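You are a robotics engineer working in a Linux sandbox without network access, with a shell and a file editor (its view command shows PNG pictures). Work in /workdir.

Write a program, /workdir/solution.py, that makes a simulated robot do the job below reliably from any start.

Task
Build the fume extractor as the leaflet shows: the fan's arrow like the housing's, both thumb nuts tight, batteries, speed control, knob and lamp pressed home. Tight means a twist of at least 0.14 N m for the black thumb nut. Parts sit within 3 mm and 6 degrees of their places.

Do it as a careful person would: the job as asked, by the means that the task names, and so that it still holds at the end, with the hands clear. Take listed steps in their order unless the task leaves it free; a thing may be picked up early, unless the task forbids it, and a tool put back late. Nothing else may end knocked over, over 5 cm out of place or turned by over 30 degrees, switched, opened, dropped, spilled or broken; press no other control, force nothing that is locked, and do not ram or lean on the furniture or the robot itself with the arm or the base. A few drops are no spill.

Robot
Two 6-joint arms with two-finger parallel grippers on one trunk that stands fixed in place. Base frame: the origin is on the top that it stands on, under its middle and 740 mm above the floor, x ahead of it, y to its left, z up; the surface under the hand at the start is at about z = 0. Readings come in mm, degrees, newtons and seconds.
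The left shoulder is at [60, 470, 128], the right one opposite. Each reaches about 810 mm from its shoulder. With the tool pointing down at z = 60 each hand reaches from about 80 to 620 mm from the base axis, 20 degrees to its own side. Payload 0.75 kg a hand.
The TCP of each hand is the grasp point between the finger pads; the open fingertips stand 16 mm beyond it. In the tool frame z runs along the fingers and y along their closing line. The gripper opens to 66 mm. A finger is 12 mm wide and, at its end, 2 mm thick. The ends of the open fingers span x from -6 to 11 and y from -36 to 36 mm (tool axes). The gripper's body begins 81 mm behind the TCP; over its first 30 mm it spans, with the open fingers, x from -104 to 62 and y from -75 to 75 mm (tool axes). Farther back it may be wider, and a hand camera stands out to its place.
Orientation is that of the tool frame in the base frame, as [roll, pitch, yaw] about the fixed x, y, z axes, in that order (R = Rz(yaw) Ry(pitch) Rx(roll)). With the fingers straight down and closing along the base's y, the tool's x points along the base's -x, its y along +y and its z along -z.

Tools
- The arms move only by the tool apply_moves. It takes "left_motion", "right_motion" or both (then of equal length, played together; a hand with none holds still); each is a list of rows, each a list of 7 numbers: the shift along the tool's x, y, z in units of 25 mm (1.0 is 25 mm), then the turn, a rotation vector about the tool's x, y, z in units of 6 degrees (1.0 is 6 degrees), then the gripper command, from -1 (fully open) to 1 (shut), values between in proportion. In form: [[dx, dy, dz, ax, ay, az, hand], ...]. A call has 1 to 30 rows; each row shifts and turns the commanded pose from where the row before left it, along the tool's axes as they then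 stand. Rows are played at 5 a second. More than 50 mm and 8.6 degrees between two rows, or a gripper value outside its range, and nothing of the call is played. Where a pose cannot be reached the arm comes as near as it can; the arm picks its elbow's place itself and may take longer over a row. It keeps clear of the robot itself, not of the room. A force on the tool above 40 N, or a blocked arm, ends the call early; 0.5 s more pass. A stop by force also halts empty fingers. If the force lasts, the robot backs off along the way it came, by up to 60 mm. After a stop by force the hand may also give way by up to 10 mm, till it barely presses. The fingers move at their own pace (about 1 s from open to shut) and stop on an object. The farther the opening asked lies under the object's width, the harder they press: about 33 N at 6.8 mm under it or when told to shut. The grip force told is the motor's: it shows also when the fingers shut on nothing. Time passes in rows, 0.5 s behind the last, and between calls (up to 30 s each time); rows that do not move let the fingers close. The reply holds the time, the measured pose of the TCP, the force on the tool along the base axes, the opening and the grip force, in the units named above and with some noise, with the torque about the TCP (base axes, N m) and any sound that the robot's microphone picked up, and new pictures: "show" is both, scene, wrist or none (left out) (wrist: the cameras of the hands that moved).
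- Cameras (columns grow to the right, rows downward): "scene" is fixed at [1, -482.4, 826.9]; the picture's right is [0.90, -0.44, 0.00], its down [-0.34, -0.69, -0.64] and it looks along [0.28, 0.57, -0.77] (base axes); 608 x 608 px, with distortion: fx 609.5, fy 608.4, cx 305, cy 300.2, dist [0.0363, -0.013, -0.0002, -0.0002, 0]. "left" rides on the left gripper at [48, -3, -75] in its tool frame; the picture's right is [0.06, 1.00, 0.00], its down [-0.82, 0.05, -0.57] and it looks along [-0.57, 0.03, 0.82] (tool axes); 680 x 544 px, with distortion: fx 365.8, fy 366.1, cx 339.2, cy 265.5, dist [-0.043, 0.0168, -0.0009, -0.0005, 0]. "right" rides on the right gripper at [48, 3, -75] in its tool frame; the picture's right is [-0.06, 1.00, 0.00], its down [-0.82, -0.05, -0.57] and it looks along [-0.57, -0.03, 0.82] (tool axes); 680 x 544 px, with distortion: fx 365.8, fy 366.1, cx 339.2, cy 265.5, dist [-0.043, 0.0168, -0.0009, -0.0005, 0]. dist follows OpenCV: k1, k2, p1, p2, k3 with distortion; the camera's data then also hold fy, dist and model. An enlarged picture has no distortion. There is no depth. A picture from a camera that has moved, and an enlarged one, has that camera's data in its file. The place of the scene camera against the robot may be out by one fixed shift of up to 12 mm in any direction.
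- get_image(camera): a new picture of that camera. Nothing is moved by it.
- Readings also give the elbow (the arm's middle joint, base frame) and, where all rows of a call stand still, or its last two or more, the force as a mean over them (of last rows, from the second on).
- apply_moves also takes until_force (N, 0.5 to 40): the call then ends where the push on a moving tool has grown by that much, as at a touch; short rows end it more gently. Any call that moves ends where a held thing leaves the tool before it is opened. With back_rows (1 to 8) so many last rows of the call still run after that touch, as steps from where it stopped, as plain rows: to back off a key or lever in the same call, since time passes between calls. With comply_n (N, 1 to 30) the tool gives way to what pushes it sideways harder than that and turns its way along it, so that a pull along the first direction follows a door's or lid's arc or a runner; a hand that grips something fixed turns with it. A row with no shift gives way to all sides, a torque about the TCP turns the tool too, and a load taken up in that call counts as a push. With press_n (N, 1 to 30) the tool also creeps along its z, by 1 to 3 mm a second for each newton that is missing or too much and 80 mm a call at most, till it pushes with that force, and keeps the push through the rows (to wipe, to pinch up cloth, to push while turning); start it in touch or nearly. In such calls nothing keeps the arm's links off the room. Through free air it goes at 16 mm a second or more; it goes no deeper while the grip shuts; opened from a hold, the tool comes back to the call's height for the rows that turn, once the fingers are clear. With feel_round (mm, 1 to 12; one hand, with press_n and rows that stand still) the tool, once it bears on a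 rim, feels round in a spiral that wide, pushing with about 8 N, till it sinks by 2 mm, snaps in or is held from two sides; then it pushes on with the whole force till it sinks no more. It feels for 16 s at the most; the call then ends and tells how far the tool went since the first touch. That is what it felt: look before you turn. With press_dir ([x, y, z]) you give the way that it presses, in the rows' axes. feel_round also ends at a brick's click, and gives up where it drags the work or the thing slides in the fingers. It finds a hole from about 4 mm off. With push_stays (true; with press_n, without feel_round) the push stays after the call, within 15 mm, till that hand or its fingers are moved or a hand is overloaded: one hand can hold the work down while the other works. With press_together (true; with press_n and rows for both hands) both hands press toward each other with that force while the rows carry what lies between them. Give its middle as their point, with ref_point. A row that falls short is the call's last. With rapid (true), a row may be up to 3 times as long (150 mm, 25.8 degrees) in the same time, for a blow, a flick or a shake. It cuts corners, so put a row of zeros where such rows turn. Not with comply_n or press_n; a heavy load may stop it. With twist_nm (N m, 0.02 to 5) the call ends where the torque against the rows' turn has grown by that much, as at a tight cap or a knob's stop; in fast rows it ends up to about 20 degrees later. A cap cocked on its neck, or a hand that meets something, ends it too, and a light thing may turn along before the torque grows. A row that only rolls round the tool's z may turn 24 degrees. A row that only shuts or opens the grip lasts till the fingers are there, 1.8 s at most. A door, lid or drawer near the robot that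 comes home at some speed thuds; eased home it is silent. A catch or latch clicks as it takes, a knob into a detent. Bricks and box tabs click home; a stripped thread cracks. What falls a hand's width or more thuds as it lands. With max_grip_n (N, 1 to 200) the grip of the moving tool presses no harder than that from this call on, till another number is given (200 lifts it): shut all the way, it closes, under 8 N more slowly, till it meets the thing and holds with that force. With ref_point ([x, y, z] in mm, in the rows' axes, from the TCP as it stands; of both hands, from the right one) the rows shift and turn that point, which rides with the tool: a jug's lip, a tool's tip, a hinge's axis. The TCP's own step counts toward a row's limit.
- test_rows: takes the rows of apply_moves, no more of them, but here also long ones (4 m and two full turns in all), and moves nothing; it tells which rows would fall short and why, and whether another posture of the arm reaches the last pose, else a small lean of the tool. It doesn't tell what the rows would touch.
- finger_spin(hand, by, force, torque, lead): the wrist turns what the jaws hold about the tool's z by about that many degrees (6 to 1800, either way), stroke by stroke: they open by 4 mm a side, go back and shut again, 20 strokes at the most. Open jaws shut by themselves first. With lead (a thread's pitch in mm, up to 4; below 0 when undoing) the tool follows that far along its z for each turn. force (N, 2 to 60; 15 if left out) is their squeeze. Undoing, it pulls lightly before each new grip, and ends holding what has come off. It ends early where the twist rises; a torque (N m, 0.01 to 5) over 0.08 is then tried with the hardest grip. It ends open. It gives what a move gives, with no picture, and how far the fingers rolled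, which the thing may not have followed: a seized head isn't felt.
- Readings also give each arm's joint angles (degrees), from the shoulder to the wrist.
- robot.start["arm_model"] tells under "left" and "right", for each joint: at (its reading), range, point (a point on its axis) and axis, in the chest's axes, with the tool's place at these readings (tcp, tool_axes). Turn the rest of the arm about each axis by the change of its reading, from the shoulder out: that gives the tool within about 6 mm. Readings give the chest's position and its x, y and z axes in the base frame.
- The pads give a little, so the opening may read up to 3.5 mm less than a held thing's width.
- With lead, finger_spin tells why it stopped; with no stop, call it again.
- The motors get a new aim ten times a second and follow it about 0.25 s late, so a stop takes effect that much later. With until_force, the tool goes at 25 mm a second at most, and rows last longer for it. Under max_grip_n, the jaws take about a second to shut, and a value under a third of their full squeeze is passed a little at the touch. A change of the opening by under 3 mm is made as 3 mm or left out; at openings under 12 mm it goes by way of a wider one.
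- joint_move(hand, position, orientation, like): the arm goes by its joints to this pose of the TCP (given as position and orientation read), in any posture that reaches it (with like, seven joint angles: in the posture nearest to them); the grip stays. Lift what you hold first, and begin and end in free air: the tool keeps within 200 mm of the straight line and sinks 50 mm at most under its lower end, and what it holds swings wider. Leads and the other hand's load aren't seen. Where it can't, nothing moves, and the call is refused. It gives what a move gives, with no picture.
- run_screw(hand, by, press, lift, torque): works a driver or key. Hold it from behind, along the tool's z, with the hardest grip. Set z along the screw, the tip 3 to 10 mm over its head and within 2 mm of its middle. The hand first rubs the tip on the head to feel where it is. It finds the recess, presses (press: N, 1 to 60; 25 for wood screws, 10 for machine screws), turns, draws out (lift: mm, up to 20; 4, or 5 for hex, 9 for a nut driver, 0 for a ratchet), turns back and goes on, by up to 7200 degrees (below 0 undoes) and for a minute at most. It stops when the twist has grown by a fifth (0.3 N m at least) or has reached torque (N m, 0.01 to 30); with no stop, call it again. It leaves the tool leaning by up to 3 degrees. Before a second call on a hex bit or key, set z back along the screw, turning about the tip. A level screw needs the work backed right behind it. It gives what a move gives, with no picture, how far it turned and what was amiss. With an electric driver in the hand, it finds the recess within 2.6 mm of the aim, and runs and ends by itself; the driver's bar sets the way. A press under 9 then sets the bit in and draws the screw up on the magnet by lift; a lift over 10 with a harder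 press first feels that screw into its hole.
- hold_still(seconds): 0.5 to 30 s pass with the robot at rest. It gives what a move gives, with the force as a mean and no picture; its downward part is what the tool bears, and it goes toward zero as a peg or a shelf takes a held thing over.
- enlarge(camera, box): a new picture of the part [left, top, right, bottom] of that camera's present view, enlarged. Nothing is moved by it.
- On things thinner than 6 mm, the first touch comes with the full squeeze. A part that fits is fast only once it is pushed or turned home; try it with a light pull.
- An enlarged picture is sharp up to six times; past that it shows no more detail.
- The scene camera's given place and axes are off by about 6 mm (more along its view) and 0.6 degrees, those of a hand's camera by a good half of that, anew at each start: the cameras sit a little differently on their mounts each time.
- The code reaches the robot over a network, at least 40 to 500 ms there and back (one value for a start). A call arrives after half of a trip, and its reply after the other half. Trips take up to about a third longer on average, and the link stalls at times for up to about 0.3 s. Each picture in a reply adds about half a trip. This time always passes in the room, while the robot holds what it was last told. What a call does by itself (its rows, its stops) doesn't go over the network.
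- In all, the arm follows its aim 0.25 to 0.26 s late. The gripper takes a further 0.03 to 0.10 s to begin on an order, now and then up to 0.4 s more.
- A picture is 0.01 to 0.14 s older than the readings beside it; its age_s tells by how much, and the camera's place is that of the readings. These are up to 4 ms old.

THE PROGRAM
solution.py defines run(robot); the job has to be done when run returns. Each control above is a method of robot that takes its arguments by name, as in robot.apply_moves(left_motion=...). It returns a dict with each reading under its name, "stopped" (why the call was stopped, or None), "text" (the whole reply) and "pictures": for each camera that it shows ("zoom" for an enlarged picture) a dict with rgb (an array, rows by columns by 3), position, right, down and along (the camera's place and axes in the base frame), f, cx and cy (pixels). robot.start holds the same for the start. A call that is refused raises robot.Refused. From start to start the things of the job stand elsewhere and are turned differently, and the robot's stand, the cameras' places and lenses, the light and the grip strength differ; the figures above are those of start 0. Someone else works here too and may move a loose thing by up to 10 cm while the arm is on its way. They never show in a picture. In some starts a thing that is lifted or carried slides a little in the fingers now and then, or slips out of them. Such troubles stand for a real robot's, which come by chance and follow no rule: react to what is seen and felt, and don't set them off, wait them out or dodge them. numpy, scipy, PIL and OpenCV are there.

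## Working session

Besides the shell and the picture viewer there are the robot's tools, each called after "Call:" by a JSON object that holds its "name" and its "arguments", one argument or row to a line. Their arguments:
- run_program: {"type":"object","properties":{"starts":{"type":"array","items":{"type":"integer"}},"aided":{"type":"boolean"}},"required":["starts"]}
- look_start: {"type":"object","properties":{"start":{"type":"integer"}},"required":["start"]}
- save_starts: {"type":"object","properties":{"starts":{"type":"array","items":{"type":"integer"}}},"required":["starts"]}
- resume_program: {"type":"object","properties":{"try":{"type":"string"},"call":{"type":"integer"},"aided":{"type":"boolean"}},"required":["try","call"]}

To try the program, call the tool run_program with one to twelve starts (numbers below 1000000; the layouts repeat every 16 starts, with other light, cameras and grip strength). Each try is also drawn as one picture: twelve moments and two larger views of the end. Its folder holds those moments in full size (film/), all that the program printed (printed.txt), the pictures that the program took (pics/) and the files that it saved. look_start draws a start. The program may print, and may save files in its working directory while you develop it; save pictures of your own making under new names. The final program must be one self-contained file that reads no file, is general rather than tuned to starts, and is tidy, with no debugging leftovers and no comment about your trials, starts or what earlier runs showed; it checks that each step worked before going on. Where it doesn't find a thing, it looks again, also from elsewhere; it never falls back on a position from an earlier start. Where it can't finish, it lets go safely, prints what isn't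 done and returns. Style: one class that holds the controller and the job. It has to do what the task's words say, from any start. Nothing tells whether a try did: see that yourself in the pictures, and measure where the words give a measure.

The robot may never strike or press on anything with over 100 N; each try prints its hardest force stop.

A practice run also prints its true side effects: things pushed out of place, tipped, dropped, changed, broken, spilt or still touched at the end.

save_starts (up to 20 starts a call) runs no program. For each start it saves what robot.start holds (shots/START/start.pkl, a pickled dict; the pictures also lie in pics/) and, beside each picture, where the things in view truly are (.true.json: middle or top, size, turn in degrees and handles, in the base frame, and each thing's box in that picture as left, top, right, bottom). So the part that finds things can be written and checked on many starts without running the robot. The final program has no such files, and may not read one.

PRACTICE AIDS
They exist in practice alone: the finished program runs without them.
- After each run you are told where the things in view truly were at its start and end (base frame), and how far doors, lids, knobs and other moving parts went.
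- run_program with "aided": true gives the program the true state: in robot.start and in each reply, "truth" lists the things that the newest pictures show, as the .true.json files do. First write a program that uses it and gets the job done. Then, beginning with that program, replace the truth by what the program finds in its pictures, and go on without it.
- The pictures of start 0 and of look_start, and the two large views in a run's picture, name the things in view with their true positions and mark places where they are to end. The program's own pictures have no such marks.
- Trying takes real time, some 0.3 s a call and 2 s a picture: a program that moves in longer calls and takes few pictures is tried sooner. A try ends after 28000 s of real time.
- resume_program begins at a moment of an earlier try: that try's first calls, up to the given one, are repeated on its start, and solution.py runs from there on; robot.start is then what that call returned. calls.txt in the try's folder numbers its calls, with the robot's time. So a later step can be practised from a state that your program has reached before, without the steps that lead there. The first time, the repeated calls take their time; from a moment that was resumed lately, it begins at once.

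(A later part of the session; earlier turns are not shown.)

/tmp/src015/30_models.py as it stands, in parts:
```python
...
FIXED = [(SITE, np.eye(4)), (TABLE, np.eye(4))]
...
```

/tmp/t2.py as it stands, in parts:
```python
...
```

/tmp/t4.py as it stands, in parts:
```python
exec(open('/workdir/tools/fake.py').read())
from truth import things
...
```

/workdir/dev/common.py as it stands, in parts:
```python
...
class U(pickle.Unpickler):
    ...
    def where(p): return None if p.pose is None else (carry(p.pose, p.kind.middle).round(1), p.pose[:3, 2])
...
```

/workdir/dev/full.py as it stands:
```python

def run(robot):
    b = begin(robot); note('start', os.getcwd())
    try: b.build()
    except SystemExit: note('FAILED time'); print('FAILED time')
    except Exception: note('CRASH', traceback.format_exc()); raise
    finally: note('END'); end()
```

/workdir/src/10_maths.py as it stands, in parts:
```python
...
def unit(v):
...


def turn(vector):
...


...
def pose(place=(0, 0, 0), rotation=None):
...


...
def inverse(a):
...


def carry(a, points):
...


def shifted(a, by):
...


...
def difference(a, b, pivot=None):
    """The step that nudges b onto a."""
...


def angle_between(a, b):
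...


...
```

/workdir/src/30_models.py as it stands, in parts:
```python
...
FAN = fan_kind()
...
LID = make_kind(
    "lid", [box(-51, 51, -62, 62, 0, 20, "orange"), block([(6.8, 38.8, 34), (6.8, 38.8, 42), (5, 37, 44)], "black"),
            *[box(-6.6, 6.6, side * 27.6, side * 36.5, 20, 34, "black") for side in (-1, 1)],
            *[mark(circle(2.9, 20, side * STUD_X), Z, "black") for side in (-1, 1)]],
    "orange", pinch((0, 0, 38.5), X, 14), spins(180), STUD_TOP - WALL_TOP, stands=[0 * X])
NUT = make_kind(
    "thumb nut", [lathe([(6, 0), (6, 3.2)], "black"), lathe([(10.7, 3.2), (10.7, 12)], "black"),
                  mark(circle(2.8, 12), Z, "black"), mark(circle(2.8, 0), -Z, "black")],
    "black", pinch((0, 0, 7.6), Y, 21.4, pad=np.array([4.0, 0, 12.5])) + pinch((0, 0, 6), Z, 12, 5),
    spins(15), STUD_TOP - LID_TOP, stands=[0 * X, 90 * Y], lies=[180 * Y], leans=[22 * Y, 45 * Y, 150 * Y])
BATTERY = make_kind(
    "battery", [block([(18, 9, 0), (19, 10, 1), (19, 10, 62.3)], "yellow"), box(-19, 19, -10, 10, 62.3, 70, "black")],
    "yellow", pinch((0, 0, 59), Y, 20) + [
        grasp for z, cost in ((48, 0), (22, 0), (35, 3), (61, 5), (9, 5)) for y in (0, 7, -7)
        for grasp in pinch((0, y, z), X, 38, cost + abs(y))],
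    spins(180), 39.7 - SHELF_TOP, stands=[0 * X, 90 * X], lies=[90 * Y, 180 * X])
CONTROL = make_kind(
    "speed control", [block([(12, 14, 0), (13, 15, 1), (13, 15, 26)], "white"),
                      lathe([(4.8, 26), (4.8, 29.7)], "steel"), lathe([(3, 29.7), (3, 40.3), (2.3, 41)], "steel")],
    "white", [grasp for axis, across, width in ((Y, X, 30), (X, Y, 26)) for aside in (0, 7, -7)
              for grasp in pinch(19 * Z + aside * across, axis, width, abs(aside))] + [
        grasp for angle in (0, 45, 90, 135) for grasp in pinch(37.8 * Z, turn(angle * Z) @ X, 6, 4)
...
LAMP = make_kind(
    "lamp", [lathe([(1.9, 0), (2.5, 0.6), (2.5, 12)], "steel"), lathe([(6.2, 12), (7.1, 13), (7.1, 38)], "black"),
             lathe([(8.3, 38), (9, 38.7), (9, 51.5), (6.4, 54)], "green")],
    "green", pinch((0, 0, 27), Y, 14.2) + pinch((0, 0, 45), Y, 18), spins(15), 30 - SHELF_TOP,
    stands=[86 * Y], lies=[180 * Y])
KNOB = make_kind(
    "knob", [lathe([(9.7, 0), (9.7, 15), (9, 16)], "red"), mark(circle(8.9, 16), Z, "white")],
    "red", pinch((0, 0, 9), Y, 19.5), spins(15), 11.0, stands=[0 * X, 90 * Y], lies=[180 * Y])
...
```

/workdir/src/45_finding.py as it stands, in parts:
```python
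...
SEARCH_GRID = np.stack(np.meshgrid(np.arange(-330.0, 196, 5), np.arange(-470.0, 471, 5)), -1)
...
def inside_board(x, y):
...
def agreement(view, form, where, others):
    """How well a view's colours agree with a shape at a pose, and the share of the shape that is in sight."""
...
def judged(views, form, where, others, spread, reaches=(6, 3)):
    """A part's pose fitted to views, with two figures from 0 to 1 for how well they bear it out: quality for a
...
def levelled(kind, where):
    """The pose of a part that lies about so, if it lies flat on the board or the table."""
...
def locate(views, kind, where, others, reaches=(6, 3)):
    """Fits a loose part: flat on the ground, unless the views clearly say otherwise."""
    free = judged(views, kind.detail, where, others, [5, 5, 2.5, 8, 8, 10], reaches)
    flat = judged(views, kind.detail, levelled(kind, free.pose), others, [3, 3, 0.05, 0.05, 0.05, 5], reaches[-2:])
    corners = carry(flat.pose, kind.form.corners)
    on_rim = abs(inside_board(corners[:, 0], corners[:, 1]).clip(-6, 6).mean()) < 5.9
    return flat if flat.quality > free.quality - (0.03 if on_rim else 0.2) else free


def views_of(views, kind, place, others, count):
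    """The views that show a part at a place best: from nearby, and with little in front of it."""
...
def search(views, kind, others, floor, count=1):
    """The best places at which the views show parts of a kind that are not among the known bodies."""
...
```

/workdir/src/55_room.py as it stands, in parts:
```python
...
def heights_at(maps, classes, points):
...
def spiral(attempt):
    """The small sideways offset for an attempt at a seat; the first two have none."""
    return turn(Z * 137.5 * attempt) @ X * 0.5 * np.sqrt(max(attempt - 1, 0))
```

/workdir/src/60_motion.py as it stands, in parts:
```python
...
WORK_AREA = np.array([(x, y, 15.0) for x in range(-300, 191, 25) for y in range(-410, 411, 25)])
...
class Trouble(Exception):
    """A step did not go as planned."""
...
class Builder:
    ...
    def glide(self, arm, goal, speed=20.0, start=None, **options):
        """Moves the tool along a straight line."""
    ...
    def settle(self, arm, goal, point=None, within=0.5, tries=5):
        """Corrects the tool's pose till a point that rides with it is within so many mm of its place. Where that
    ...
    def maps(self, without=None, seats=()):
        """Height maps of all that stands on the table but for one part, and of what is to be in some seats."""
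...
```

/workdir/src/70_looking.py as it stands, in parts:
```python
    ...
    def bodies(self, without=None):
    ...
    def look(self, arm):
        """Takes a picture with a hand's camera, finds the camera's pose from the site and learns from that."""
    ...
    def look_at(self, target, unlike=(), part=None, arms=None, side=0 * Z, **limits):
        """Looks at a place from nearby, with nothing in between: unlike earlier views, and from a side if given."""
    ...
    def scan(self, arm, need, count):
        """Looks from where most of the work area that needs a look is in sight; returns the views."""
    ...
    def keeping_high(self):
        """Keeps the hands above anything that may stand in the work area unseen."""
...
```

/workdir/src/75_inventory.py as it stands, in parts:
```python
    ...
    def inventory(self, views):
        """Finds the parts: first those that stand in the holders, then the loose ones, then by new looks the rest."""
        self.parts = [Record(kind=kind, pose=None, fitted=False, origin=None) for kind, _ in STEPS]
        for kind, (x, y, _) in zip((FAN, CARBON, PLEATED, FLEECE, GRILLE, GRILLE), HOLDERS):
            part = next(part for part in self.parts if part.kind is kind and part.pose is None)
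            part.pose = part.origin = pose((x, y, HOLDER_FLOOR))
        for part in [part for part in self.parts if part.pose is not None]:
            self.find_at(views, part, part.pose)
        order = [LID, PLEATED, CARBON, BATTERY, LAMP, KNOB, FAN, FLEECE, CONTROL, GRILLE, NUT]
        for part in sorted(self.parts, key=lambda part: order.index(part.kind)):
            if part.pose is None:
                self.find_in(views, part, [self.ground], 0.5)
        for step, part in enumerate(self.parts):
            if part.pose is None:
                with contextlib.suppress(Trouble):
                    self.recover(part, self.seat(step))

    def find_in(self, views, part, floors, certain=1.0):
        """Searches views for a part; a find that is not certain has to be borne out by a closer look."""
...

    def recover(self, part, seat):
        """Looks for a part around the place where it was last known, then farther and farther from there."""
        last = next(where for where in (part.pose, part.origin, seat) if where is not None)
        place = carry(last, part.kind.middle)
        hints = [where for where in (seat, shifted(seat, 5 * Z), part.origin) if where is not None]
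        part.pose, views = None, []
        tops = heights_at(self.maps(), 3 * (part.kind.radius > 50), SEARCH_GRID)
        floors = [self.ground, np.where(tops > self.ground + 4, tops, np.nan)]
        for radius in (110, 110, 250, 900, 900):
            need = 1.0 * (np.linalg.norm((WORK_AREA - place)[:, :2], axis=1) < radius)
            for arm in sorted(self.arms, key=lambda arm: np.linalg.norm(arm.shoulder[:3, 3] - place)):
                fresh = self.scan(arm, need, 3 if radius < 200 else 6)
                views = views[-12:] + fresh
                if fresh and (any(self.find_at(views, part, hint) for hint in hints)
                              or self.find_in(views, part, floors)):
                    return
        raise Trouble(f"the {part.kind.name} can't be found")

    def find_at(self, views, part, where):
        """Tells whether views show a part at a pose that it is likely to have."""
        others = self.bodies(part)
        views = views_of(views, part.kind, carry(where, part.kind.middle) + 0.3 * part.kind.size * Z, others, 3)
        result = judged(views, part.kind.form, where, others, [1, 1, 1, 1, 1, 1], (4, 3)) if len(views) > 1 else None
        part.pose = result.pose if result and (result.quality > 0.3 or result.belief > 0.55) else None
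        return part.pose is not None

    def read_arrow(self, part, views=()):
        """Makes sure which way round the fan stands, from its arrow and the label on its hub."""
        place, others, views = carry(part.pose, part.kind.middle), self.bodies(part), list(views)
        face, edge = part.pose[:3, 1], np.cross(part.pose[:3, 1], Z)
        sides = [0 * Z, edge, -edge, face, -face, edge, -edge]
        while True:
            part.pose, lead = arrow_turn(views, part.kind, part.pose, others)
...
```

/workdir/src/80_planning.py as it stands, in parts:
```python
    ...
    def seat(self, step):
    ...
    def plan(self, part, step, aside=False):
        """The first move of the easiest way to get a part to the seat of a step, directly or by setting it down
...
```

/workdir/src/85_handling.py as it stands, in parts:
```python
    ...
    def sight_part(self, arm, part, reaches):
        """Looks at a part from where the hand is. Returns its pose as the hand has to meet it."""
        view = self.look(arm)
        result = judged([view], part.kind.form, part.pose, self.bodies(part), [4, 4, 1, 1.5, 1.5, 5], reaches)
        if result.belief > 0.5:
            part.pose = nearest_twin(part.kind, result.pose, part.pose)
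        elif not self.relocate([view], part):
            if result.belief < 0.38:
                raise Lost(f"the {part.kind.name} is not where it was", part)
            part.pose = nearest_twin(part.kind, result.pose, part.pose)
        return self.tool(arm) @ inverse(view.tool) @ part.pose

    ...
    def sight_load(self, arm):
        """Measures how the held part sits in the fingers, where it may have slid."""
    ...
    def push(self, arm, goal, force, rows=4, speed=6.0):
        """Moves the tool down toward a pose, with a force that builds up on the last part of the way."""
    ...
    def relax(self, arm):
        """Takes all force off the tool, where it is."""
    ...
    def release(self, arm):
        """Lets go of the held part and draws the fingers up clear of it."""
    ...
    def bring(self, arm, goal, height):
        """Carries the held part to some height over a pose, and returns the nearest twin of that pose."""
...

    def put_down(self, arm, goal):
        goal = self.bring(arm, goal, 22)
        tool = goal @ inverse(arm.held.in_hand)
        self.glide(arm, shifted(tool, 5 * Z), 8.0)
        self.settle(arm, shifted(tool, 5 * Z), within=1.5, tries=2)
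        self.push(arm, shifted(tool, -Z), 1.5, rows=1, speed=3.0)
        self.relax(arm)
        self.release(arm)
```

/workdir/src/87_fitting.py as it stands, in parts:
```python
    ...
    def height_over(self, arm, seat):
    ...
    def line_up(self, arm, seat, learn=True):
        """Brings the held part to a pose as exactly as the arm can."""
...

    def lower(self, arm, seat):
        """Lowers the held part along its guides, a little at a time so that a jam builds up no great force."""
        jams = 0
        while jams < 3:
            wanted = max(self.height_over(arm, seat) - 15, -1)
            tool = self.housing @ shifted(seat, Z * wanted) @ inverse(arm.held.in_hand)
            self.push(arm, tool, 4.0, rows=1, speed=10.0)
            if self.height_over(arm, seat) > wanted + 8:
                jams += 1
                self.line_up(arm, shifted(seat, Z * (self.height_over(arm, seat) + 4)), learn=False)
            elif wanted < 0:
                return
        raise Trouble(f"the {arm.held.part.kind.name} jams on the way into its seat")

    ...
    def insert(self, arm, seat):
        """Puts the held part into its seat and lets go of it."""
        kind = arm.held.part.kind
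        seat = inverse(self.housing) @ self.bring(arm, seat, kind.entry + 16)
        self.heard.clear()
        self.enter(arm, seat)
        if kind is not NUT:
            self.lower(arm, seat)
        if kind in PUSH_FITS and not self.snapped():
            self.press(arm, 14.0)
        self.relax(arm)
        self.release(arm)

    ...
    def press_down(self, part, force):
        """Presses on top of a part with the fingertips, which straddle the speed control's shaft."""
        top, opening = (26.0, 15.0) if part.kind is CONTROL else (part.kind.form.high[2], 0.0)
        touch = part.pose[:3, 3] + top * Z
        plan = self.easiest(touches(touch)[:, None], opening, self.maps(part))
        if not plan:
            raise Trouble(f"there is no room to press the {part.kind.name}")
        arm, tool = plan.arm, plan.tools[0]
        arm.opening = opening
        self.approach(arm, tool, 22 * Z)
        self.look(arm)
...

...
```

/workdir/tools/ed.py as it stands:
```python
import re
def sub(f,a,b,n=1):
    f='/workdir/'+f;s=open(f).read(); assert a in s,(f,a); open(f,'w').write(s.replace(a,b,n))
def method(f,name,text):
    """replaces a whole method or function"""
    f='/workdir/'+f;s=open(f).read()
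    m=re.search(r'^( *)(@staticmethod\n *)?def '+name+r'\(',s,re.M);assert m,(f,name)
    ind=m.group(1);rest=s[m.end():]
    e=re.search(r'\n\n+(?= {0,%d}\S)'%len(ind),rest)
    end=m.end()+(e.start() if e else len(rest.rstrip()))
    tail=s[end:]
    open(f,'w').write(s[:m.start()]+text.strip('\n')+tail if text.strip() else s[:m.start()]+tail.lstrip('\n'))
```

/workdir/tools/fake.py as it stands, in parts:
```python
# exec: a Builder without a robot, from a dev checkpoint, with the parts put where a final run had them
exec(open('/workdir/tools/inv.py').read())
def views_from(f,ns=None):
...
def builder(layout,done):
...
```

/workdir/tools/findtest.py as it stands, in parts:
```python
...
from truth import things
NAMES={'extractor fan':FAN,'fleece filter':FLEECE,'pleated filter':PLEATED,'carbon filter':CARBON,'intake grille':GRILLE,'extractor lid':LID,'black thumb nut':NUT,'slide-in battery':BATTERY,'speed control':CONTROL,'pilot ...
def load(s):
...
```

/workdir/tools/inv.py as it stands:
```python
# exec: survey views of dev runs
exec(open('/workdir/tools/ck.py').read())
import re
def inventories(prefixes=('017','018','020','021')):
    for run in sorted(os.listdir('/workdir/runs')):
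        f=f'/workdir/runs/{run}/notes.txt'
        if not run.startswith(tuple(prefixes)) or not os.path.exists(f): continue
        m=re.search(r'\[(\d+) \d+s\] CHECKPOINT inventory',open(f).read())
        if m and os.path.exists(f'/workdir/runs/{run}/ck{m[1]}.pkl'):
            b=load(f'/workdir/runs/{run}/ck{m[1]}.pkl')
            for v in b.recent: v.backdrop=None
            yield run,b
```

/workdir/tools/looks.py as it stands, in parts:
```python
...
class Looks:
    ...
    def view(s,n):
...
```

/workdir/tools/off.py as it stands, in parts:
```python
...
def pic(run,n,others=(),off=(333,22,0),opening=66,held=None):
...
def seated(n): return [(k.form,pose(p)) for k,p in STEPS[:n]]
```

```bash
cd /workdir && python3 - <<'EOF'
import sys;sys.path.insert(0,'/workdir/tools')
from ed import sub,method
f='src/45_finding.py'
method(f,'locate','''
def upended(kind, where):
    return where @ pose(kind.middle, turn(180 * X)) @ pose(-kind.middle)


def room_for(kind, where, others):
    """The share of a part's core that no other body takes up."""
    core = carry(where, (kind.form.corners + kind.middle) / 2)
    depths = [np.maximum.reduceat(carry(inverse(place), core) @ form.planes[:, :3].T - form.planes[:, 3],
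                                  form.starts, axis=1) for form, place in others]
    return (np.hstack(depths) > -0.5).all(1).mean()


def locate(views, kind, where, others, reaches=(6, 3)):
    """Fits a loose part: flat on the ground, unless the views clearly say otherwise. A nut looks much the same
    either way up, so both are tried."""
    def fitted(start, spread, steps):
        result = judged(views, kind.detail, start, others, spread, steps)
        room = room_for(kind, result.pose, others)
        result.quality, result.belief = result.quality * room, result.belief * room
        return result

    free = fitted(where, [5, 5, 2.5, 8, 8, 10], reaches)
    lie = levelled(kind, free.pose)
    flat = max((fitted(start, [3, 3, 0.05, 0.05, 0.05, 5], reaches[-2:])
                for start in [lie] + [upended(kind, lie)] * (kind is NUT)), key=lambda result: result.quality)
    corners = carry(flat.pose, kind.form.corners)
    on_rim = abs(inside_board(corners[:, 0], corners[:, 1]).clip(-6, 6).mean()) < 5.9
    return flat if flat.quality > free.quality - (0.03 if on_rim else 0.2) else free
''')
f='src/75_inventory.py'
sub(f,"""            self.find_at(views, part, part.pose)
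""","""            if not self.find_at(views, part, [part.origin]) and part.kind is not FAN:
                self.find_at([], part, [part.origin])
""")
method(f,'recover','''
    def recover(self, part, seat):
        """Looks for a part around the place where it was last known, then farther and farther from there; each
        time first in its seat and where it was taken from."""
        last = next(where for where in (part.pose, part.origin, seat) if where is not None)
        place = carry(last, part.kind.middle)
        hints = [[seat, shifted(seat, 5 * Z)] + [upended(NUT, seat)] * (part.kind is NUT)]
        hints += [] if part.origin is None else [[part.origin]]
        part.pose, views = None, []
        tops = heights_at(self.maps(), 3 * (part.kind.radius > 50), SEARCH_GRID)
        floors = [self.ground, np.where(tops > self.ground + 4, tops, np.nan)]
        for radius in (110, 110, 250, 900, 900):
            if any(self.find_at(views, part, poses) for poses in hints
                   if np.linalg.norm(poses[0][:2, 3] - place[:2]) < radius):
                return
            need = 1.0 * (np.linalg.norm((WORK_AREA - place)[:, :2], axis=1) < radius)
            for arm in sorted(self.arms, key=lambda arm: np.linalg.norm(arm.shoulder[:3, 3] - place)):
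                fresh = self.scan(arm, need, 3 if radius < 200 else 6)
                views = views[-12:] + fresh
                if fresh and self.find_in(views, part, floors):
                    return
        raise Trouble(f"the {part.kind.name} can't be found")
''')
method(f,'find_at','''
    def find_at(self, views, part, poses):
        """Tells whether a part has one of some likely poses at one place. Adds views of that place if need be."""
        kind, others = part.kind, self.bodies(part)
        place = carry(poses[0], kind.middle) + 0.3 * kind.size * Z
        near = views_of(views, kind, place, others, 3)
        with self.keeping_high(), contextlib.suppress(Trouble):
            while len(near) < 2:
                views.append(self.look_at(place, near, part, distance=(180, 280), slant=(10, 40)))
                near.append(views[-1])
        results = [judged(near, kind.form, where, others, np.ones(6), (4, 3)) for where in poses if near]
        results = [result for result in results if result.quality > 0.3 or result.belief > 0.55]
        part.pose = max(results, key=lambda result: result.belief).pose if results else None
        return part.pose is not None
''')
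f='src/87_fitting.py'
method(f,'enter','''
    def enter(self, arm, seat, entry):
        """Lowers the held part into a seat whose guides begin at some height; where it meets a rim or jams, it
        tries again beside."""
        held, kind = arm.held, arm.held.part.kind
        for attempt in range(9):
            above = shifted(seat, Z * (entry + 3) + spiral(attempt) * (0.5 if kind.round else 0.85))
            self.line_up(arm, above, learn=attempt == 0)
            self.push(arm, self.housing @ shifted(above, -10 * Z) @ inverse(held.in_hand), 2.0, rows=1, speed=3.0)
            if kind.round:
                self.sight_load(arm)
            depth = entry - self.height_over(arm, seat)
            if depth > 4.5 if kind is NUT else depth > 3 and self.lower(arm, seat):
                return
        raise Trouble(f"the {kind.name} does not go into its seat")
''')
method(f,'lower','''
    def lower(self, arm, seat):
        """Lowers the held part along its guides, a little at a time so that a jam builds up no great force; tells
        whether it got down."""
        while True:
            wanted = max(self.height_over(arm, seat) - 15, -1)
            tool = self.housing @ shifted(seat, Z * wanted) @ inverse(arm.held.in_hand)
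            self.push(arm, tool, 4.0, rows=1, speed=10.0)
            free = self.height_over(arm, seat) < wanted + 8
            if wanted < 0 or not free:
                return free
''')
sub(f,"""        self.enter(arm, seat)
        if kind is not NUT:
            self.lower(arm, seat)
""","""        self.enter(arm, seat, kind.entry)
""")
sub('src/55_room.py','''    """The small sideways offset for an attempt at a seat; the first two have none."""
    return turn(Z * 137.5 * attempt) @ X * 0.5 * np.sqrt''','''    """The sideways offset for an attempt at a seat; the first two have none."""
    return turn(Z * 137.5 * attempt) @ X * np.sqrt''')
method('src/85_handling.py','put_down','''
    def put_down(self, arm, goal):
        """Sets the held part down; into a holder with the same care as into a seat."""
        outline = carry(goal, arm.held.part.kind.form.points)
        depth = max(heights_at(self.maps(), 0, outline).max() - outline[:, 2].min(), 0)
        goal = self.bring(arm, goal, 22 + depth)
        if depth > 10:
            self.enter(arm, inverse(self.housing) @ goal, depth)
        else:
            tool = goal @ inverse(arm.held.in_hand)
            self.glide(arm, shifted(tool, 5 * Z), 8.0)
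            self.settle(arm, shifted(tool, 5 * Z), within=1.5, tries=2)
            self.push(arm, shifted(tool, -Z), 1.5, rows=1, speed=3.0)
        self.relax(arm)
        self.release(arm)
''')
EOF
python3 /tmp/t2.py; python3 /tmp/t4.py | tail -12
cat > /tmp/t5.py <<'EOF'
exec(open('/workdir/tools/inv.py').read())
from truth import things
NAMES={'extractor fan':FAN,'extractor lid':LID,'black thumb nut':NUT,'slide-in battery':BATTERY,'speed control':CONTROL,'pilot lamp':LAMP,'speed knob':KNOB}
for run,b in inventories(sys.argv[1:]):
    old=[p.pose for p in b.parts];print(run,end=' ');t=time.time()
    order = [LID, BATTERY, LAMP, KNOB, FAN, CONTROL, NUT]
    loose=[p for p in b.parts if p.kind in order and not (p.kind is FAN and abs(p.pose[1,3]-152)<3)]
    was={id(p):p.pose for p in loose}
    for p in loose: p.pose=None
    for p in sorted(loose,key=lambda p:order.index(p.kind)):
        R=search(b.recent,p.kind,b.bodies(p),b.ground)
        if not R: print(p.kind.name,'NONE',end=' ');continue
        r=R[0];cands=[was[id(q)] for q in loose if q.kind is p.kind]
        w=min(cands,key=lambda w:np.linalg.norm(carry(w,p.kind.middle)-carry(r.pose,p.kind.middle)))
        d=np.linalg.norm(carry(w,p.kind.middle)-carry(r.pose,p.kind.middle));a=angle_between(w[:3,2],r.pose[:3,2]) if p.kind is not FAN else 0
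        print(p.kind.name.split()[-1][:3],'%.2f'%r.quality+(' !d%.1f a%.0f'%(d,a) if d>2 or a>8 else ''),end=' ');p.pose=w
    print(round(time.time()-t),'s',flush=True)
EOF
(timeout 550 python3 /tmp/t5.py 017 020 > /tmp/o1.txt 2>&1 &) ; timeout 500 python3 /tmp/t5.py 018 021 ; sleep 20; cat /tmp/o1.txt
```

```text
/tmp/v76.pkl [348, 350, 352] False
  q0.84 b0.90 s0.90 [-50.66 310.79  27.45] y [-0.  0.  1.] z [ 0.05 -1.    0.  ] 74
  q0.84 b0.90 s0.90 [-50.67 310.8   27.49] y [-0.  0.  1.] z [ 0.05 -1.    0.  ] 73
  - 5
/tmp/v76.pkl None False
  q0.73 b0.86 s0.86 [-50.68 310.83  27.89] y [-0. -0.  1.] z [ 0.05 -1.   -0.  ] 73
  q0.73 b0.85 s0.85 [-50.69 310.83  27.88] y [-0. -0.  1.] z [ 0.05 -1.   -0.  ] 73
  - 9
/tmp/v71.pkl [502, 504, 506] False
  q0.49 b0.64 s0.64 [ 44.64 406.44  15.36] y [0.01 0.26 0.97] z [-0.04 -0.96  0.26] 63
  q0.21 b0.32 s0.32 [ 44.48 426.93   2.  ] y [-0. -0.  1.] z [-0.02  1.    0.  ] None
  q0.16 b0.32 s0.32 [175.4  139.93   2.  ] y [-0. -0.  1.] z [0.86 0.5  0.  ] None
  - 8
/tmp/v71.pkl [520, 522, 525] False
  q0.67 b0.74 s0.74 [ 43.36 406.26  15.4 ] y [-0.02  0.27  0.96] z [-0.01 -0.96  0.27] 65
  q0.59 b0.81 s0.81 [ 43.25 406.02  14.7 ] y [0.   0.29 0.96] z [-0.02 -0.96  0.29] 63
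  - 5
[603, 605] q0.59 [ -63.87 -208.13   14.06] [ 0. -0.  1.] slants [8, 9] [133, 112]
   q0.57 b0.66 s0.66 n80 [ -63.88 -208.08   14.06] [-0. -0.  1.]
   q0.13 b0.14 s0.14 n88 [ -64.25 -208.2    18.7 ] [ 1.   -0.08  0.  ]
   q0.58 b0.67 s0.67 n81 [ -63.88 -208.06   14.06] [-0. -0.  1.]
[603] q0.66 [ -64.26 -208.13   14.06] [ 0. -0.  1.] slants [8] [133]
   q0.66 b0.76 s0.76 n39 [ -64.25 -208.12   14.06] [ 0. -0.  1.]
   q0.15 b0.18 s0.18 n43 [ -63.98 -208.08   18.7 ] [-0.99  0.11 -0.  ]
   q0.66 b0.77 s0.77 n39 [ -64.24 -208.1    14.06] [ 0. -0.  1.]
[605] q0.63 [ -63.64 -208.06   14.06] [ 0. -0.  1.] slants [9] [112]
   q0.64 b0.73 s0.73 n41 [ -63.62 -208.06   14.06] [ 0. -0.  1.]
   q0.15 b0.17 s0.17 n44 [ -64.23 -208.17   18.7 ] [ 1.   -0.09  0.  ]
   q0.62 b0.71 s0.71 n41 [ -63.64 -208.1    14.06] [0. 0. 1.]
018_start16 lid 0.66 bat 0.75 bat 0.72 lam 0.41 kno 0.47 con 0.79 nut 0.79 nut 0.70 69 s
018_start19 lid 0.73 bat 0.76 bat 0.75 lam 0.63 kno 0.63 fan 0.79 con 0.78 nut 0.67 nut 0.71 58 s
018_start21 lid 0.63 bat 0.75 bat 0.69 lam 0.50 kno 0.39 fan 0.54 con 0.57 nut 0.69 nut 0.57 50 s
018_start23 lid 0.73 bat 0.76 bat 0.74 lam 0.70 kno 0.44 fan 0.74 con 0.76 nut 0.58 nut 0.63 !d1.2 a180 56 s
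018_start24 lid 0.71 bat 0.76 bat 0.71 lam 0.61 kno 0.73 fan 0.85 con 0.60 nut 0.59 nut 0.76 68 s
018_start27 lid 0.69 bat 0.73 bat 0.82 lam 0.62 kno 0.57 fan 0.64 con 0.68 nut 0.78 nut 0.78 63 s
021_start17 lid 0.67 bat 0.73 bat 0.61 lam 0.62 kno 0.46 fan 0.46 con 0.69 nut 0.66 nut 0.75 66 s
017_start1 lid 0.71 bat 0.70 bat 0.71 lam 0.63 kno 0.65 fan 0.59 con 0.80 nut 0.78 nut 0.74 69 s
017_start10 lid 0.68 bat 0.71 bat 0.45 lam 0.60 kno 0.58 fan 0.33 !d3.1 a0 con 0.82 nut 0.79 nut 0.63 71 s
017_start2 lid 0.69 bat 0.74 bat 0.74 lam 0.61 kno 0.77 fan 0.59 con 0.59 nut 0.80 nut 0.66 54 s
017_start4 lid 0.67 bat 0.78 bat 0.61 lam 0.47 kno 0.53 fan 0.69 con 0.72 nut 0.62 nut 0.55 66 s
017_start6 lid 0.70 bat 0.75 bat 0.54 lam 0.58 kno 0.62 fan 0.70 con 0.77 nut 0.67 nut 0.81 72 s
017_start9 lid 0.64 bat 0.80 bat 0.74 lam 0.55 kno 0.70 fan 0.37 con 0.60 nut 0.74 nut 0.71 83 s
020_start28 lid 0.71 bat 0.70 bat 0.74 lam 0.57 kno 0.61 fan 0.76 con 0.79 nut 0.62 nut 0.62 85 s
```

```bash
cd /workdir && cat > /tmp/t6.py <<'EOF'
exec(open('/workdir/tools/looks.py').read())
S=[]
for run in [r for r in sorted(os.listdir('/workdir/runs')) if r.startswith(('017','018','020','021')) and os.path.exists(f'/workdir/runs/{r}/looks.pkl')]:
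    K=Looks(run);ns=sorted(K.L)
    for i in (7,8):
        first=[n for n in ns if K.L[n]['held'] and K.L[n]['held'][0]==i]
        if not first: continue
        prev=[n for n in ns if n<first[0]];w=K.L[prev[-1]]['poses'][i]
        if w is None or w[2,2]<.99: continue
        w=levelled(NUT,w);m=carry(w,NUT.middle)
        for n in prev:
            l=K.L[n];ray=l['at'][:3,3]-m;d=np.linalg.norm(ray)
            if d>240 or l['held'] or not l['score'] or unit(-ray)@l['at'][:3,2]<.85: continue
            if l['poses'] and l['poses'][i] is not None and np.linalg.norm(l['poses'][i][:3,3]-w[:3,3])>4: continue
            v=K.view(n);o=K.bodies(n,i) if l['poses'] else FIXED
            if agreement(v,NUT.form,w,o)[1]<.9: continue
            a,b=(judged([v],NUT.form,x,o,[3,3,.05,.05,.05,5],(6,3)) for x in (w,upended(NUT,w)))
            S.append([d,angle_between(ray,Z),a.quality,a.quality-b.quality])
S=np.array(S)
for d0,d1 in ((0,150),(150,240)):
  for s0,s1 in ((0,12),(12,25),(25,35),(35,70)):
    s=S[(S[:,0]>=d0)&(S[:,0]<d1)&(S[:,1]>=s0)&(S[:,1]<s1)]
    if len(s): print(d0,s0,len(s),'q',np.median(s[:,2]).round(2),'lead',np.percentile(s[:,3],[0,10,50,90]))
EOF
OMP_NUM_THREADS=1 OPENBLAS_NUM_THREADS=1 timeout 200 python3 /tmp/t6.py
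```

```text
0 0 1 q 0.67 lead [0.12 0.12 0.12 0.12]
0 12 36 q 0.75 lead [0.2  0.24 0.28 0.35]
0 25 44 q 0.77 lead [0.19 0.25 0.31 0.45]
0 35 2 q 0.72 lead [0.25 0.26 0.34 0.41]
150 0 1 q 0.78 lead [0.05 0.05 0.05 0.05]
150 12 4 q 0.76 lead [-0.01  0.01  0.07  0.12]
150 25 3 q 0.66 lead [0.02 0.04 0.12 0.22]
150 35 3 q 0.7 lead [0.   0.01 0.06 0.07]
```

```bash
cd /workdir && python3 - <<'EOF'
import sys;sys.path.insert(0,'/workdir/tools')
from ed import sub,method
f='src/45_finding.py'
method(f,'upended','''
def upended(kind, where):
    return where @ pose(kind.middle, turn(180 * X)) @ pose(-kind.middle)


def either_way_up(kind, where, judge):
    """Judges a pose. A nut looks much the same on its head, so that is judged too, but is less likely."""
    starts = [where, upended(kind, where)] if kind is NUT else [where]
    return max(map(judge, starts), key=lambda result: result.quality + 0.03 * result.pose[2, 2])
''')
sub(f,'''say otherwise. A nut looks much the same
    either way up, so both are tried."""''','''say otherwise."""''')
sub(f,'''    lie = levelled(kind, free.pose)
    flat = max((fitted(start, [3, 3, 0.05, 0.05, 0.05, 5], reaches[-2:])
                for start in [lie] + [upended(kind, lie)] * (kind is NUT)), key=lambda result: result.quality)
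''','''    flat = either_way_up(kind, levelled(kind, free.pose),
                         lambda start: fitted(start, [3, 3, 0.05, 0.05, 0.05, 5], reaches[-2:]))
''')
f='src/85_handling.py'
sub(f,'''        view = self.look(arm)
        result = judged([view], part.kind.form, part.pose, self.bodies(part), [4, 4, 1, 1.5, 1.5, 5], reaches)
''','''        view = self.look(arm)
        result = either_way_up(part.kind, part.pose, lambda start: judged(
            [view], part.kind.form, start, self.bodies(part), [4, 4, 1, 1.5, 1.5, 5], reaches))
''')
EOF
cat > /tmp/t6.py <<'EOF'
exec(open('/workdir/tools/looks.py').read())
S=[]
for run in [r for r in sorted(os.listdir('/workdir/runs')) if r.startswith(('017','018','020','021')) and os.path.exists(f'/workdir/runs/{r}/looks.pkl')]:
    K=Looks(run);ns=sorted(K.L)
    for j,n in enumerate(ns):
        l=K.L[n];i=l['part']
        if i in (7,8) and 'sight_part' in l['stack']:
            w=l['poses'][i];v=K.view(n);o=K.bodies(n,i);second='sight_part' in K.L[ns[j-1]]['stack']
            a,b=(judged([v],NUT.form,x,o,[4,4,1,1.5,1.5,5],(7,3) if second else (14,7,3)) for x in (w,upended(NUT,w)))
            S.append([second,a.quality,a.quality-b.quality])
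            if a.quality-b.quality<.04: print(run,n,second,w[:3,2],'%.2f %.2f'%(a.quality,b.quality),carry(b.pose,NUT.middle)-carry(a.pose,NUT.middle))
S=np.array(S)
for k in (0,1): print(k,(S[:,0]==k).sum(),np.percentile(S[S[:,0]==k,2],[0,10,50,90]))
EOF
OMP_NUM_THREADS=1 OPENBLAS_NUM_THREADS=1 timeout 200 python3 /tmp/t6.py
```

```text
020_start31 241 False [ 0. -0.  1.] 0.00 0.00 [-0. -0.  0.]
021_start35 422 False [-0. -0.  1.] 0.00 0.00 [0.64 0.69 0.08]
0 47 [0.   0.14 0.18 0.24]
1 45 [0.1  0.13 0.18 0.22]
```

```bash
cd /workdir && cat > /tmp/t7.py <<'EOF'
exec(open('/workdir/tools/off.py').read())
exec(open('/workdir/tools/fake.py').read())
b=builder(2,8);part=b.parts[8];seat=b.seat(8)
ns=[int(f.split('/')[-1][:3]) for f in sorted(glob.glob('/workdir/runs/023_start66/pics/6[56]*_[lr]*.png'))];print(ns)
V=[pic('023_start66',n,seated(8)) for n in ns[:6]];print([round(v.score,2) for v in V])
o=b.bodies(part);near=views_of([v for v in V if v.score>.5],NUT,carry(seat,NUT.middle),o,3)
for w in (seat,shifted(seat,5*Z),upended(NUT,seat)):
    r=judged(near,NUT.form,w,o,np.ones(6),(4,3));print('%.2f %.2f'%(r.quality,r.belief),difference(r.pose,w))
part.pose=r.pose;m=b.plan(part,8);print(m and (m.cost,m.seating,m.width,m.goal))
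EOF
OMP_NUM_THREADS=1 OPENBLAS_NUM_THREADS=1 timeout 200 python3 /tmp/t7.py; cat tools/build.py; sed -n 1,12p tools/dry.py
```

```text
[651, 653, 655, 659, 661, 663, 666, 668]
[np.float64(0.6), np.float64(0.73), np.float64(0.73), np.float64(0.74), np.float64(0.62), np.float64(0.74)]
0.17 0.30 [-0.34  0.14 -0.9  -0.02 -0.08 -0.  ]
0.09 0.25 [-0.22  0.09  0.41 -0.02 -0.06 -0.  ]
0.28 0.44 [ 0.39  0.39  0.46  0.17 -0.53  0.  ]
None
import glob,sys
def source(last='99',extra=''):
    return ''.join(open(f).read() for f in sorted(glob.glob('/workdir/src/[0-9]*.py')) if f.split('/')[-1][:2]<=last)+extra
if __name__=='__main__':
    open('/workdir/solution.py','w').write(source('99',''.join(open(f).read() for f in sys.argv[1:])))
exec(open('/workdir/tools/plantest.py').read().split("if __name__"+"=='__main__':")[0])
class Dry(Builder):
    def regain_aim(s,arm): pass
    def joints(s,arm): return arm.q
    def follow(s,arm,path,still=1,learn=True,press=None,**o):
        jump=np.abs(np.diff(np.vstack([arm.q,path]),axis=0)).max()
        if jump>20: print(' JUMP',round(jump),end='')
        if leeway(path).min()<-4.5: print(' LEE',leeway(path).min().round(),sys._getframe(1).f_code.co_name,end='')
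        arm.q=path[-1];arm.width=arm.held.width if arm.held else arm.opening;s.rows+=len(path)+still+2.5;return dict(stopped=None)
    def set_opening(s,arm,o,**k): arm.opening=o;arm.width=o if o else s.w
    def look(s,arm): pass
    def sight_part(s,arm,part,r): return part.pose
```

```bash
cd /workdir && python3 - <<'EOF'
import sys;sys.path.insert(0,'/workdir/tools')
from ed import sub,method
f='src/75_inventory.py'
sub(f,"""        hints = [[seat, shifted(seat, 5 * Z)] + [upended(NUT, seat)] * (part.kind is NUT)]
        hints += [] if part.origin is None else [[part.origin]]
""","""        hints = [where for where in (seat, shifted(seat, 5 * Z), part.origin) if where is not None]
""")
sub(f,"""            if any(self.find_at(views, part, poses) for poses in hints
                   if np.linalg.norm(poses[0][:2, 3] - place[:2]) < radius):
""","""            if any(self.find_at(views, part, hint) for hint in hints
                   if np.linalg.norm(hint[:2, 3] - place[:2]) < radius):
""")
sub(f,"[part.origin])","part.origin)",2)
method(f,'find_at','''
    def find_at(self, views, part, where):
        """Tells whether a part has a pose that it is likely to have. Adds views of that place if need be."""
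        kind, others = part.kind, self.bodies(part)
        place = carry(where, kind.middle) + 0.3 * kind.size * Z
        near = views_of(views, kind, place, others, 3)
        with self.keeping_high(), contextlib.suppress(Trouble):
            while len(near) < 2:
                views.append(self.look_at(place, near, part, distance=(180, 280), slant=(10, 40)))
                near.append(views[-1])
        result = near and judged(near, kind.form, where, others, np.ones(6), (4, 3))
        part.pose = result.pose if result and (result.quality > 0.3 or result.belief > 0.55) else None
        return part.pose is not None
''')
f='src/45_finding.py'
sub(f,'''def upended(kind, where):
    return where @ pose(kind.middle, turn(180 * X)) @ pose(-kind.middle)


''','')
sub(f,"    starts = [where, upended(kind, where)] if kind is NUT else [where]\n","    starts = [where, where @ pose(2 * kind.middle, turn(180 * X))] if kind is NUT else [where]\n")
EOF
sed -n 12,60p tools/dry.py; python3 -c "
exec(open('/workdir/tools/lib.py').read());print(NUT.middle)"; sed -n 1,30p src/75_inventory.py
```

```text
    def sight_part(s,arm,part,r): return part.pose
    def sight_load(s,arm): return 1
    def examine(s,part,count=2): return True
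def dry(s):
    b=builder(s);b.__class__=Dry;b.rows=0;b.faults=(Trouble,);b.heard=[]
    b.furniture+=[box(-560, 400, y + 118 * np.sign(y), 720 * np.sign(y), 0, 900, "white") for y in (arm.shoulder[1, 3] for arm in b.arms)]
    for arm in b.arms: arm.aim=None;arm.q=PARK.copy();arm.held=None;arm.width=arm.opening=66.
    return b
tl=lambda t:round(angle_between(t[:3,2],-Z))
if __name__=='__main__':
  for s in map(int,sys.argv[1:]):
    b=dry(s);print('==',s,end=' ');t0=time.time()
    b.robot=Record(Refused=KeyError);b.survey=b.inventory=lambda *a:0;b.gauge=lambda *a:0;b.snapped=lambda:True;b.confirm=b.read_arrow=lambda *a:0
    def pick(m,f=b.pick):
        b.w=m.width;print(f' {m.part.kind.name.split()[0][:4]}:{m.arm.side[0]}{m.width:.0f} {tl(m.pick)}>{tl(m.goal@inverse(m.part.pose)@m.pick)}',end='|'*int(m.seating));f(m)
    def tighten(p,seat,f=b.tighten):
        b.w=21;f(p,seat)
    def stroke(arm,axis,end,*r,f=b.stroke,**k): f(arm,axis,end,*r,**k);return end>-100
    def shove(p,seats,f=b.shove): print(' SHOVE',p.kind.name,carry(p.pose,p.kind.middle),end='');r=f(p,seats);print(r,end='');return r
    def home(p,seat,h):
        if p.kind in PUSH_FITS: b.press_down(p,30)
    b.pick=pick;b.tighten=tighten;b.stroke=stroke;b.shove=shove;b.press=lambda *a:0;b.press_home=home
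    b.build()
    print(round(time.time()-t0),'s',round(b.rows/5),'sim')
[0. 0. 6.]

    # ------------------------------------------------------------ keeping track of the parts

    def inventory(self, views):
        """Finds the parts: first those that stand in the holders, then the loose ones, then by new looks the rest."""
        self.parts = [Record(kind=kind, pose=None, fitted=False, origin=None) for kind, _ in STEPS]
        for kind, (x, y, _) in zip((FAN, CARBON, PLEATED, FLEECE, GRILLE, GRILLE), HOLDERS):
            part = next(part for part in self.parts if part.kind is kind and part.pose is None)
            part.pose = part.origin = pose((x, y, HOLDER_FLOOR))
        for part in [part for part in self.parts if part.pose is not None]:
            if not self.find_at(views, part, part.origin) and part.kind is not FAN:
                self.find_at([], part, part.origin)
        order = [LID, PLEATED, CARBON, BATTERY, LAMP, KNOB, FAN, FLEECE, CONTROL, GRILLE, NUT]
        for part in sorted(self.parts, key=lambda part: order.index(part.kind)):
            if part.pose is None:
                self.find_in(views, part, [self.ground], 0.5)
        for step, part in enumerate(self.parts):
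            if part.pose is None:
                with contextlib.suppress(Trouble):
                    self.recover(part, self.seat(step))

    def find_in(self, views, part, floors, certain=1.0):
        """Searches views for a part; a find that is not certain has to be borne out by a closer look."""
        others = self.bodies(part)
        results = [result for floor in floors for result in search(views, part.kind, others, floor)]
        for result in sorted(results, key=lambda result: -result.quality)[:3]:
            part.pose = result.pose
            with contextlib.suppress(Trouble):
                if (result.quality > certain and (part.kind is not NUT or part.pose[2, 2] > 0.99)
                        or result.quality > 0.15 and self.examine(part)):
```

```bash
cd /workdir && export OMP_NUM_THREADS=1 OPENBLAS_NUM_THREADS=1 && sed -i 's/arm.held=None;arm.width/arm.setbacks=[];arm.held=None;arm.width/' tools/dry.py && (timeout 250 python3 tools/dry.py 2 > /tmp/d2.txt 2>&1 &) ; timeout 250 python3 tools/dry.py 12; cat /tmp/d2.txt; python3 tools/build.py && python3 -m pyflakes solution.py; awk 'length>120' solution.py; python3 tools/build.py dev/common.py dev/full.py
```

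```text
== 12  SHOVE thumb nut [-148.09  -11.92    8.12]Falsethumb nut: the thumb nut lies where it can't be grasped
Traceback (most recent call last):
  File "/workdir/tools/dry.py", line 34, in <module>
    b.build()
    ~~~~~~~^^
  File "<string>", line 2270, in build
  File "<string>", line 2243, in persist
  File "<string>", line 1612, in recover
  File "<string>", line 1612, in <genexpr>
  File "<string>", line 1630, in find_at
  File "<string>", line 1474, in look_at
AttributeError: 'NoneType' object has no attribute 'at'
python3.13: No module named pyflakes
```

```bash
cd /workdir && grep -E "have thumb|PLAN thumb|SHOVE" runs/020_start28/notes.txt | head; cat /tmp/d2.txt; sed -n 1,25p tools/plantest.py; ls tools
```

```text
[40 113s]   have thumb nut (array([-128.1, -171.9,   13.5]), array([-0.02, -0.  ,  1.  ]))
[40 113s]   have thumb nut (array([ -80. , -273.1,   14.1]), array([-0., -0.,  1.]))
[352 716s] PLAN thumb nut right w 21.4 tilt 11 -> 11 seat cost 13
[498 1087s] PLAN thumb nut right w 21.4 tilt 1 -> 0 seat cost 10
exec(open('/workdir/tools/findtest.py').read().split("if __name__")[0])
def builder(s,fresh=False):
    views,arms=load(s);b=Builder.__new__(Builder);b.random=np.random.default_rng(0);b.arms=arms;b.cached_maps=(None,None);b.parts=[]
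    b.housing=np.eye(4);b.site=SITE;b.attempt=None
    for a in arms: a.setbacks=[]
    site=inverse(arms[0].shoulder@inverse(arms[0].base))
    stands = [(inverse(site)[:3, 3], 60, 700)] + [(arm.shoulder[:3, 3], 110, 190) for arm in arms]
    b.furniture = [lathe([(radius, 0), (radius, top)], "black", *place[:2]) for place, radius, top in stands]
    b.furniture += [box(205 + 15 * i, 400, -330, 330, 0, 30 * (i + 1), "white") for i in range(10)]+[box(-100, 200, -640, BOARD.y0 - 30, 0, 90, "blue")]
    b.ground=np.where(heights_at(height_maps(b.furniture), 1, SEARCH_GRID) == 0, ground_level(SEARCH_GRID), np.nan)
    f=f'/tmp/parts{s}.pkl'
    if fresh or not os.path.exists(f):
        b.examine=lambda part:print('[ex',part.kind.name,end='] ') or True;b.inventory(views)
        p=b.parts[0]
        if p.pose is not None: p.pose=arrow_turn(views_of(views,FAN,carry(p.pose,FAN.middle),b.bodies(p),3),FAN,p.pose,b.bodies(p))[0]
        pickle.dump([p.pose for p in b.parts],open(f,'wb'))
    b.parts=[Record(kind=k,pose=p,fitted=False,origin=None) for (k,_),p in zip(STEPS,pickle.load(open(f,'rb')))]
    return b
if __name__=='__main__':
  for s in map(int,sys.argv[1:]):
    t0=time.time();print(s,end=': ');b=builder(s,True);T=truth(s)
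    for p in b.parts:
        if p.pose is None: print('MISSING',p.kind.name,end=' ');continue
        m=carry(p.pose,p.kind.middle);d,tl=min([(np.linalg.norm(m-c),t['tilt']) for k,c,t in T if k is p.kind]+[(999,0)])
        tilt=angle_between(p.pose[:3,2],Z)
aims.py
ba.py
ba0.py
ba2.py
base.py
build.py
ck.py
dry.py
duct.py
ed.py
expl.py
fake.py
findtest.py
ins.py
inv.py
kcal.py
kin.py
lib.py
loadtest.py
looks.py
meas.py
mont.py
off.py
pic.py
plantest.py
pm.py
replay.py
rnd.py
rsum.sh
seg.sh
sheet.py
stiff.py
sumry.py
truth.py
```

```bash
cd /workdir && ls -la /tmp/parts*.pkl | head -5; cat /tmp/d2.txt; cat > /tmp/unused.py <<'EOF'
import ast,re,sys
s=open(sys.argv[1]).read();t=ast.parse(s)
names=[n.name for n in ast.walk(t) if isinstance(n,(ast.FunctionDef,ast.ClassDef))]+[x.id for n in t.body if isinstance(n,ast.Assign) for x in ast.walk(n.targets[0]) if isinstance(x,ast.Name)]+[a.asname or a.name for n in t.body if isinstance(n,(ast.Import,ast.ImportFrom)) for a in n.names]
print('unused:',[n for n in names if len(re.findall(r'\b'+n+r'\b',s))<2 and n!='run'])
EOF
cp /tmp/unused.py tools/unused.py; python3 tools/build.py; python3 tools/unused.py solution.py; awk 'length>120' solution.py; python3 tools/build.py dev/common.py dev/full.py; rm -rf keep/src024; cp -r src keep/src024
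```

```text
-rw-r--r-- 1 agent agent 2362 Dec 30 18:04 /tmp/parts0.pkl
-rw-r--r-- 1 agent agent 2362 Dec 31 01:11 /tmp/parts10.pkl
-rw-r--r-- 1 agent agent 2362 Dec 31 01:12 /tmp/parts11.pkl
-rw-r--r-- 1 agent agent 2362 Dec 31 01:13 /tmp/parts12.pkl
-rw-r--r-- 1 agent agent 2362 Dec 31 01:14 /tmp/parts14.pkl
unused: []
```

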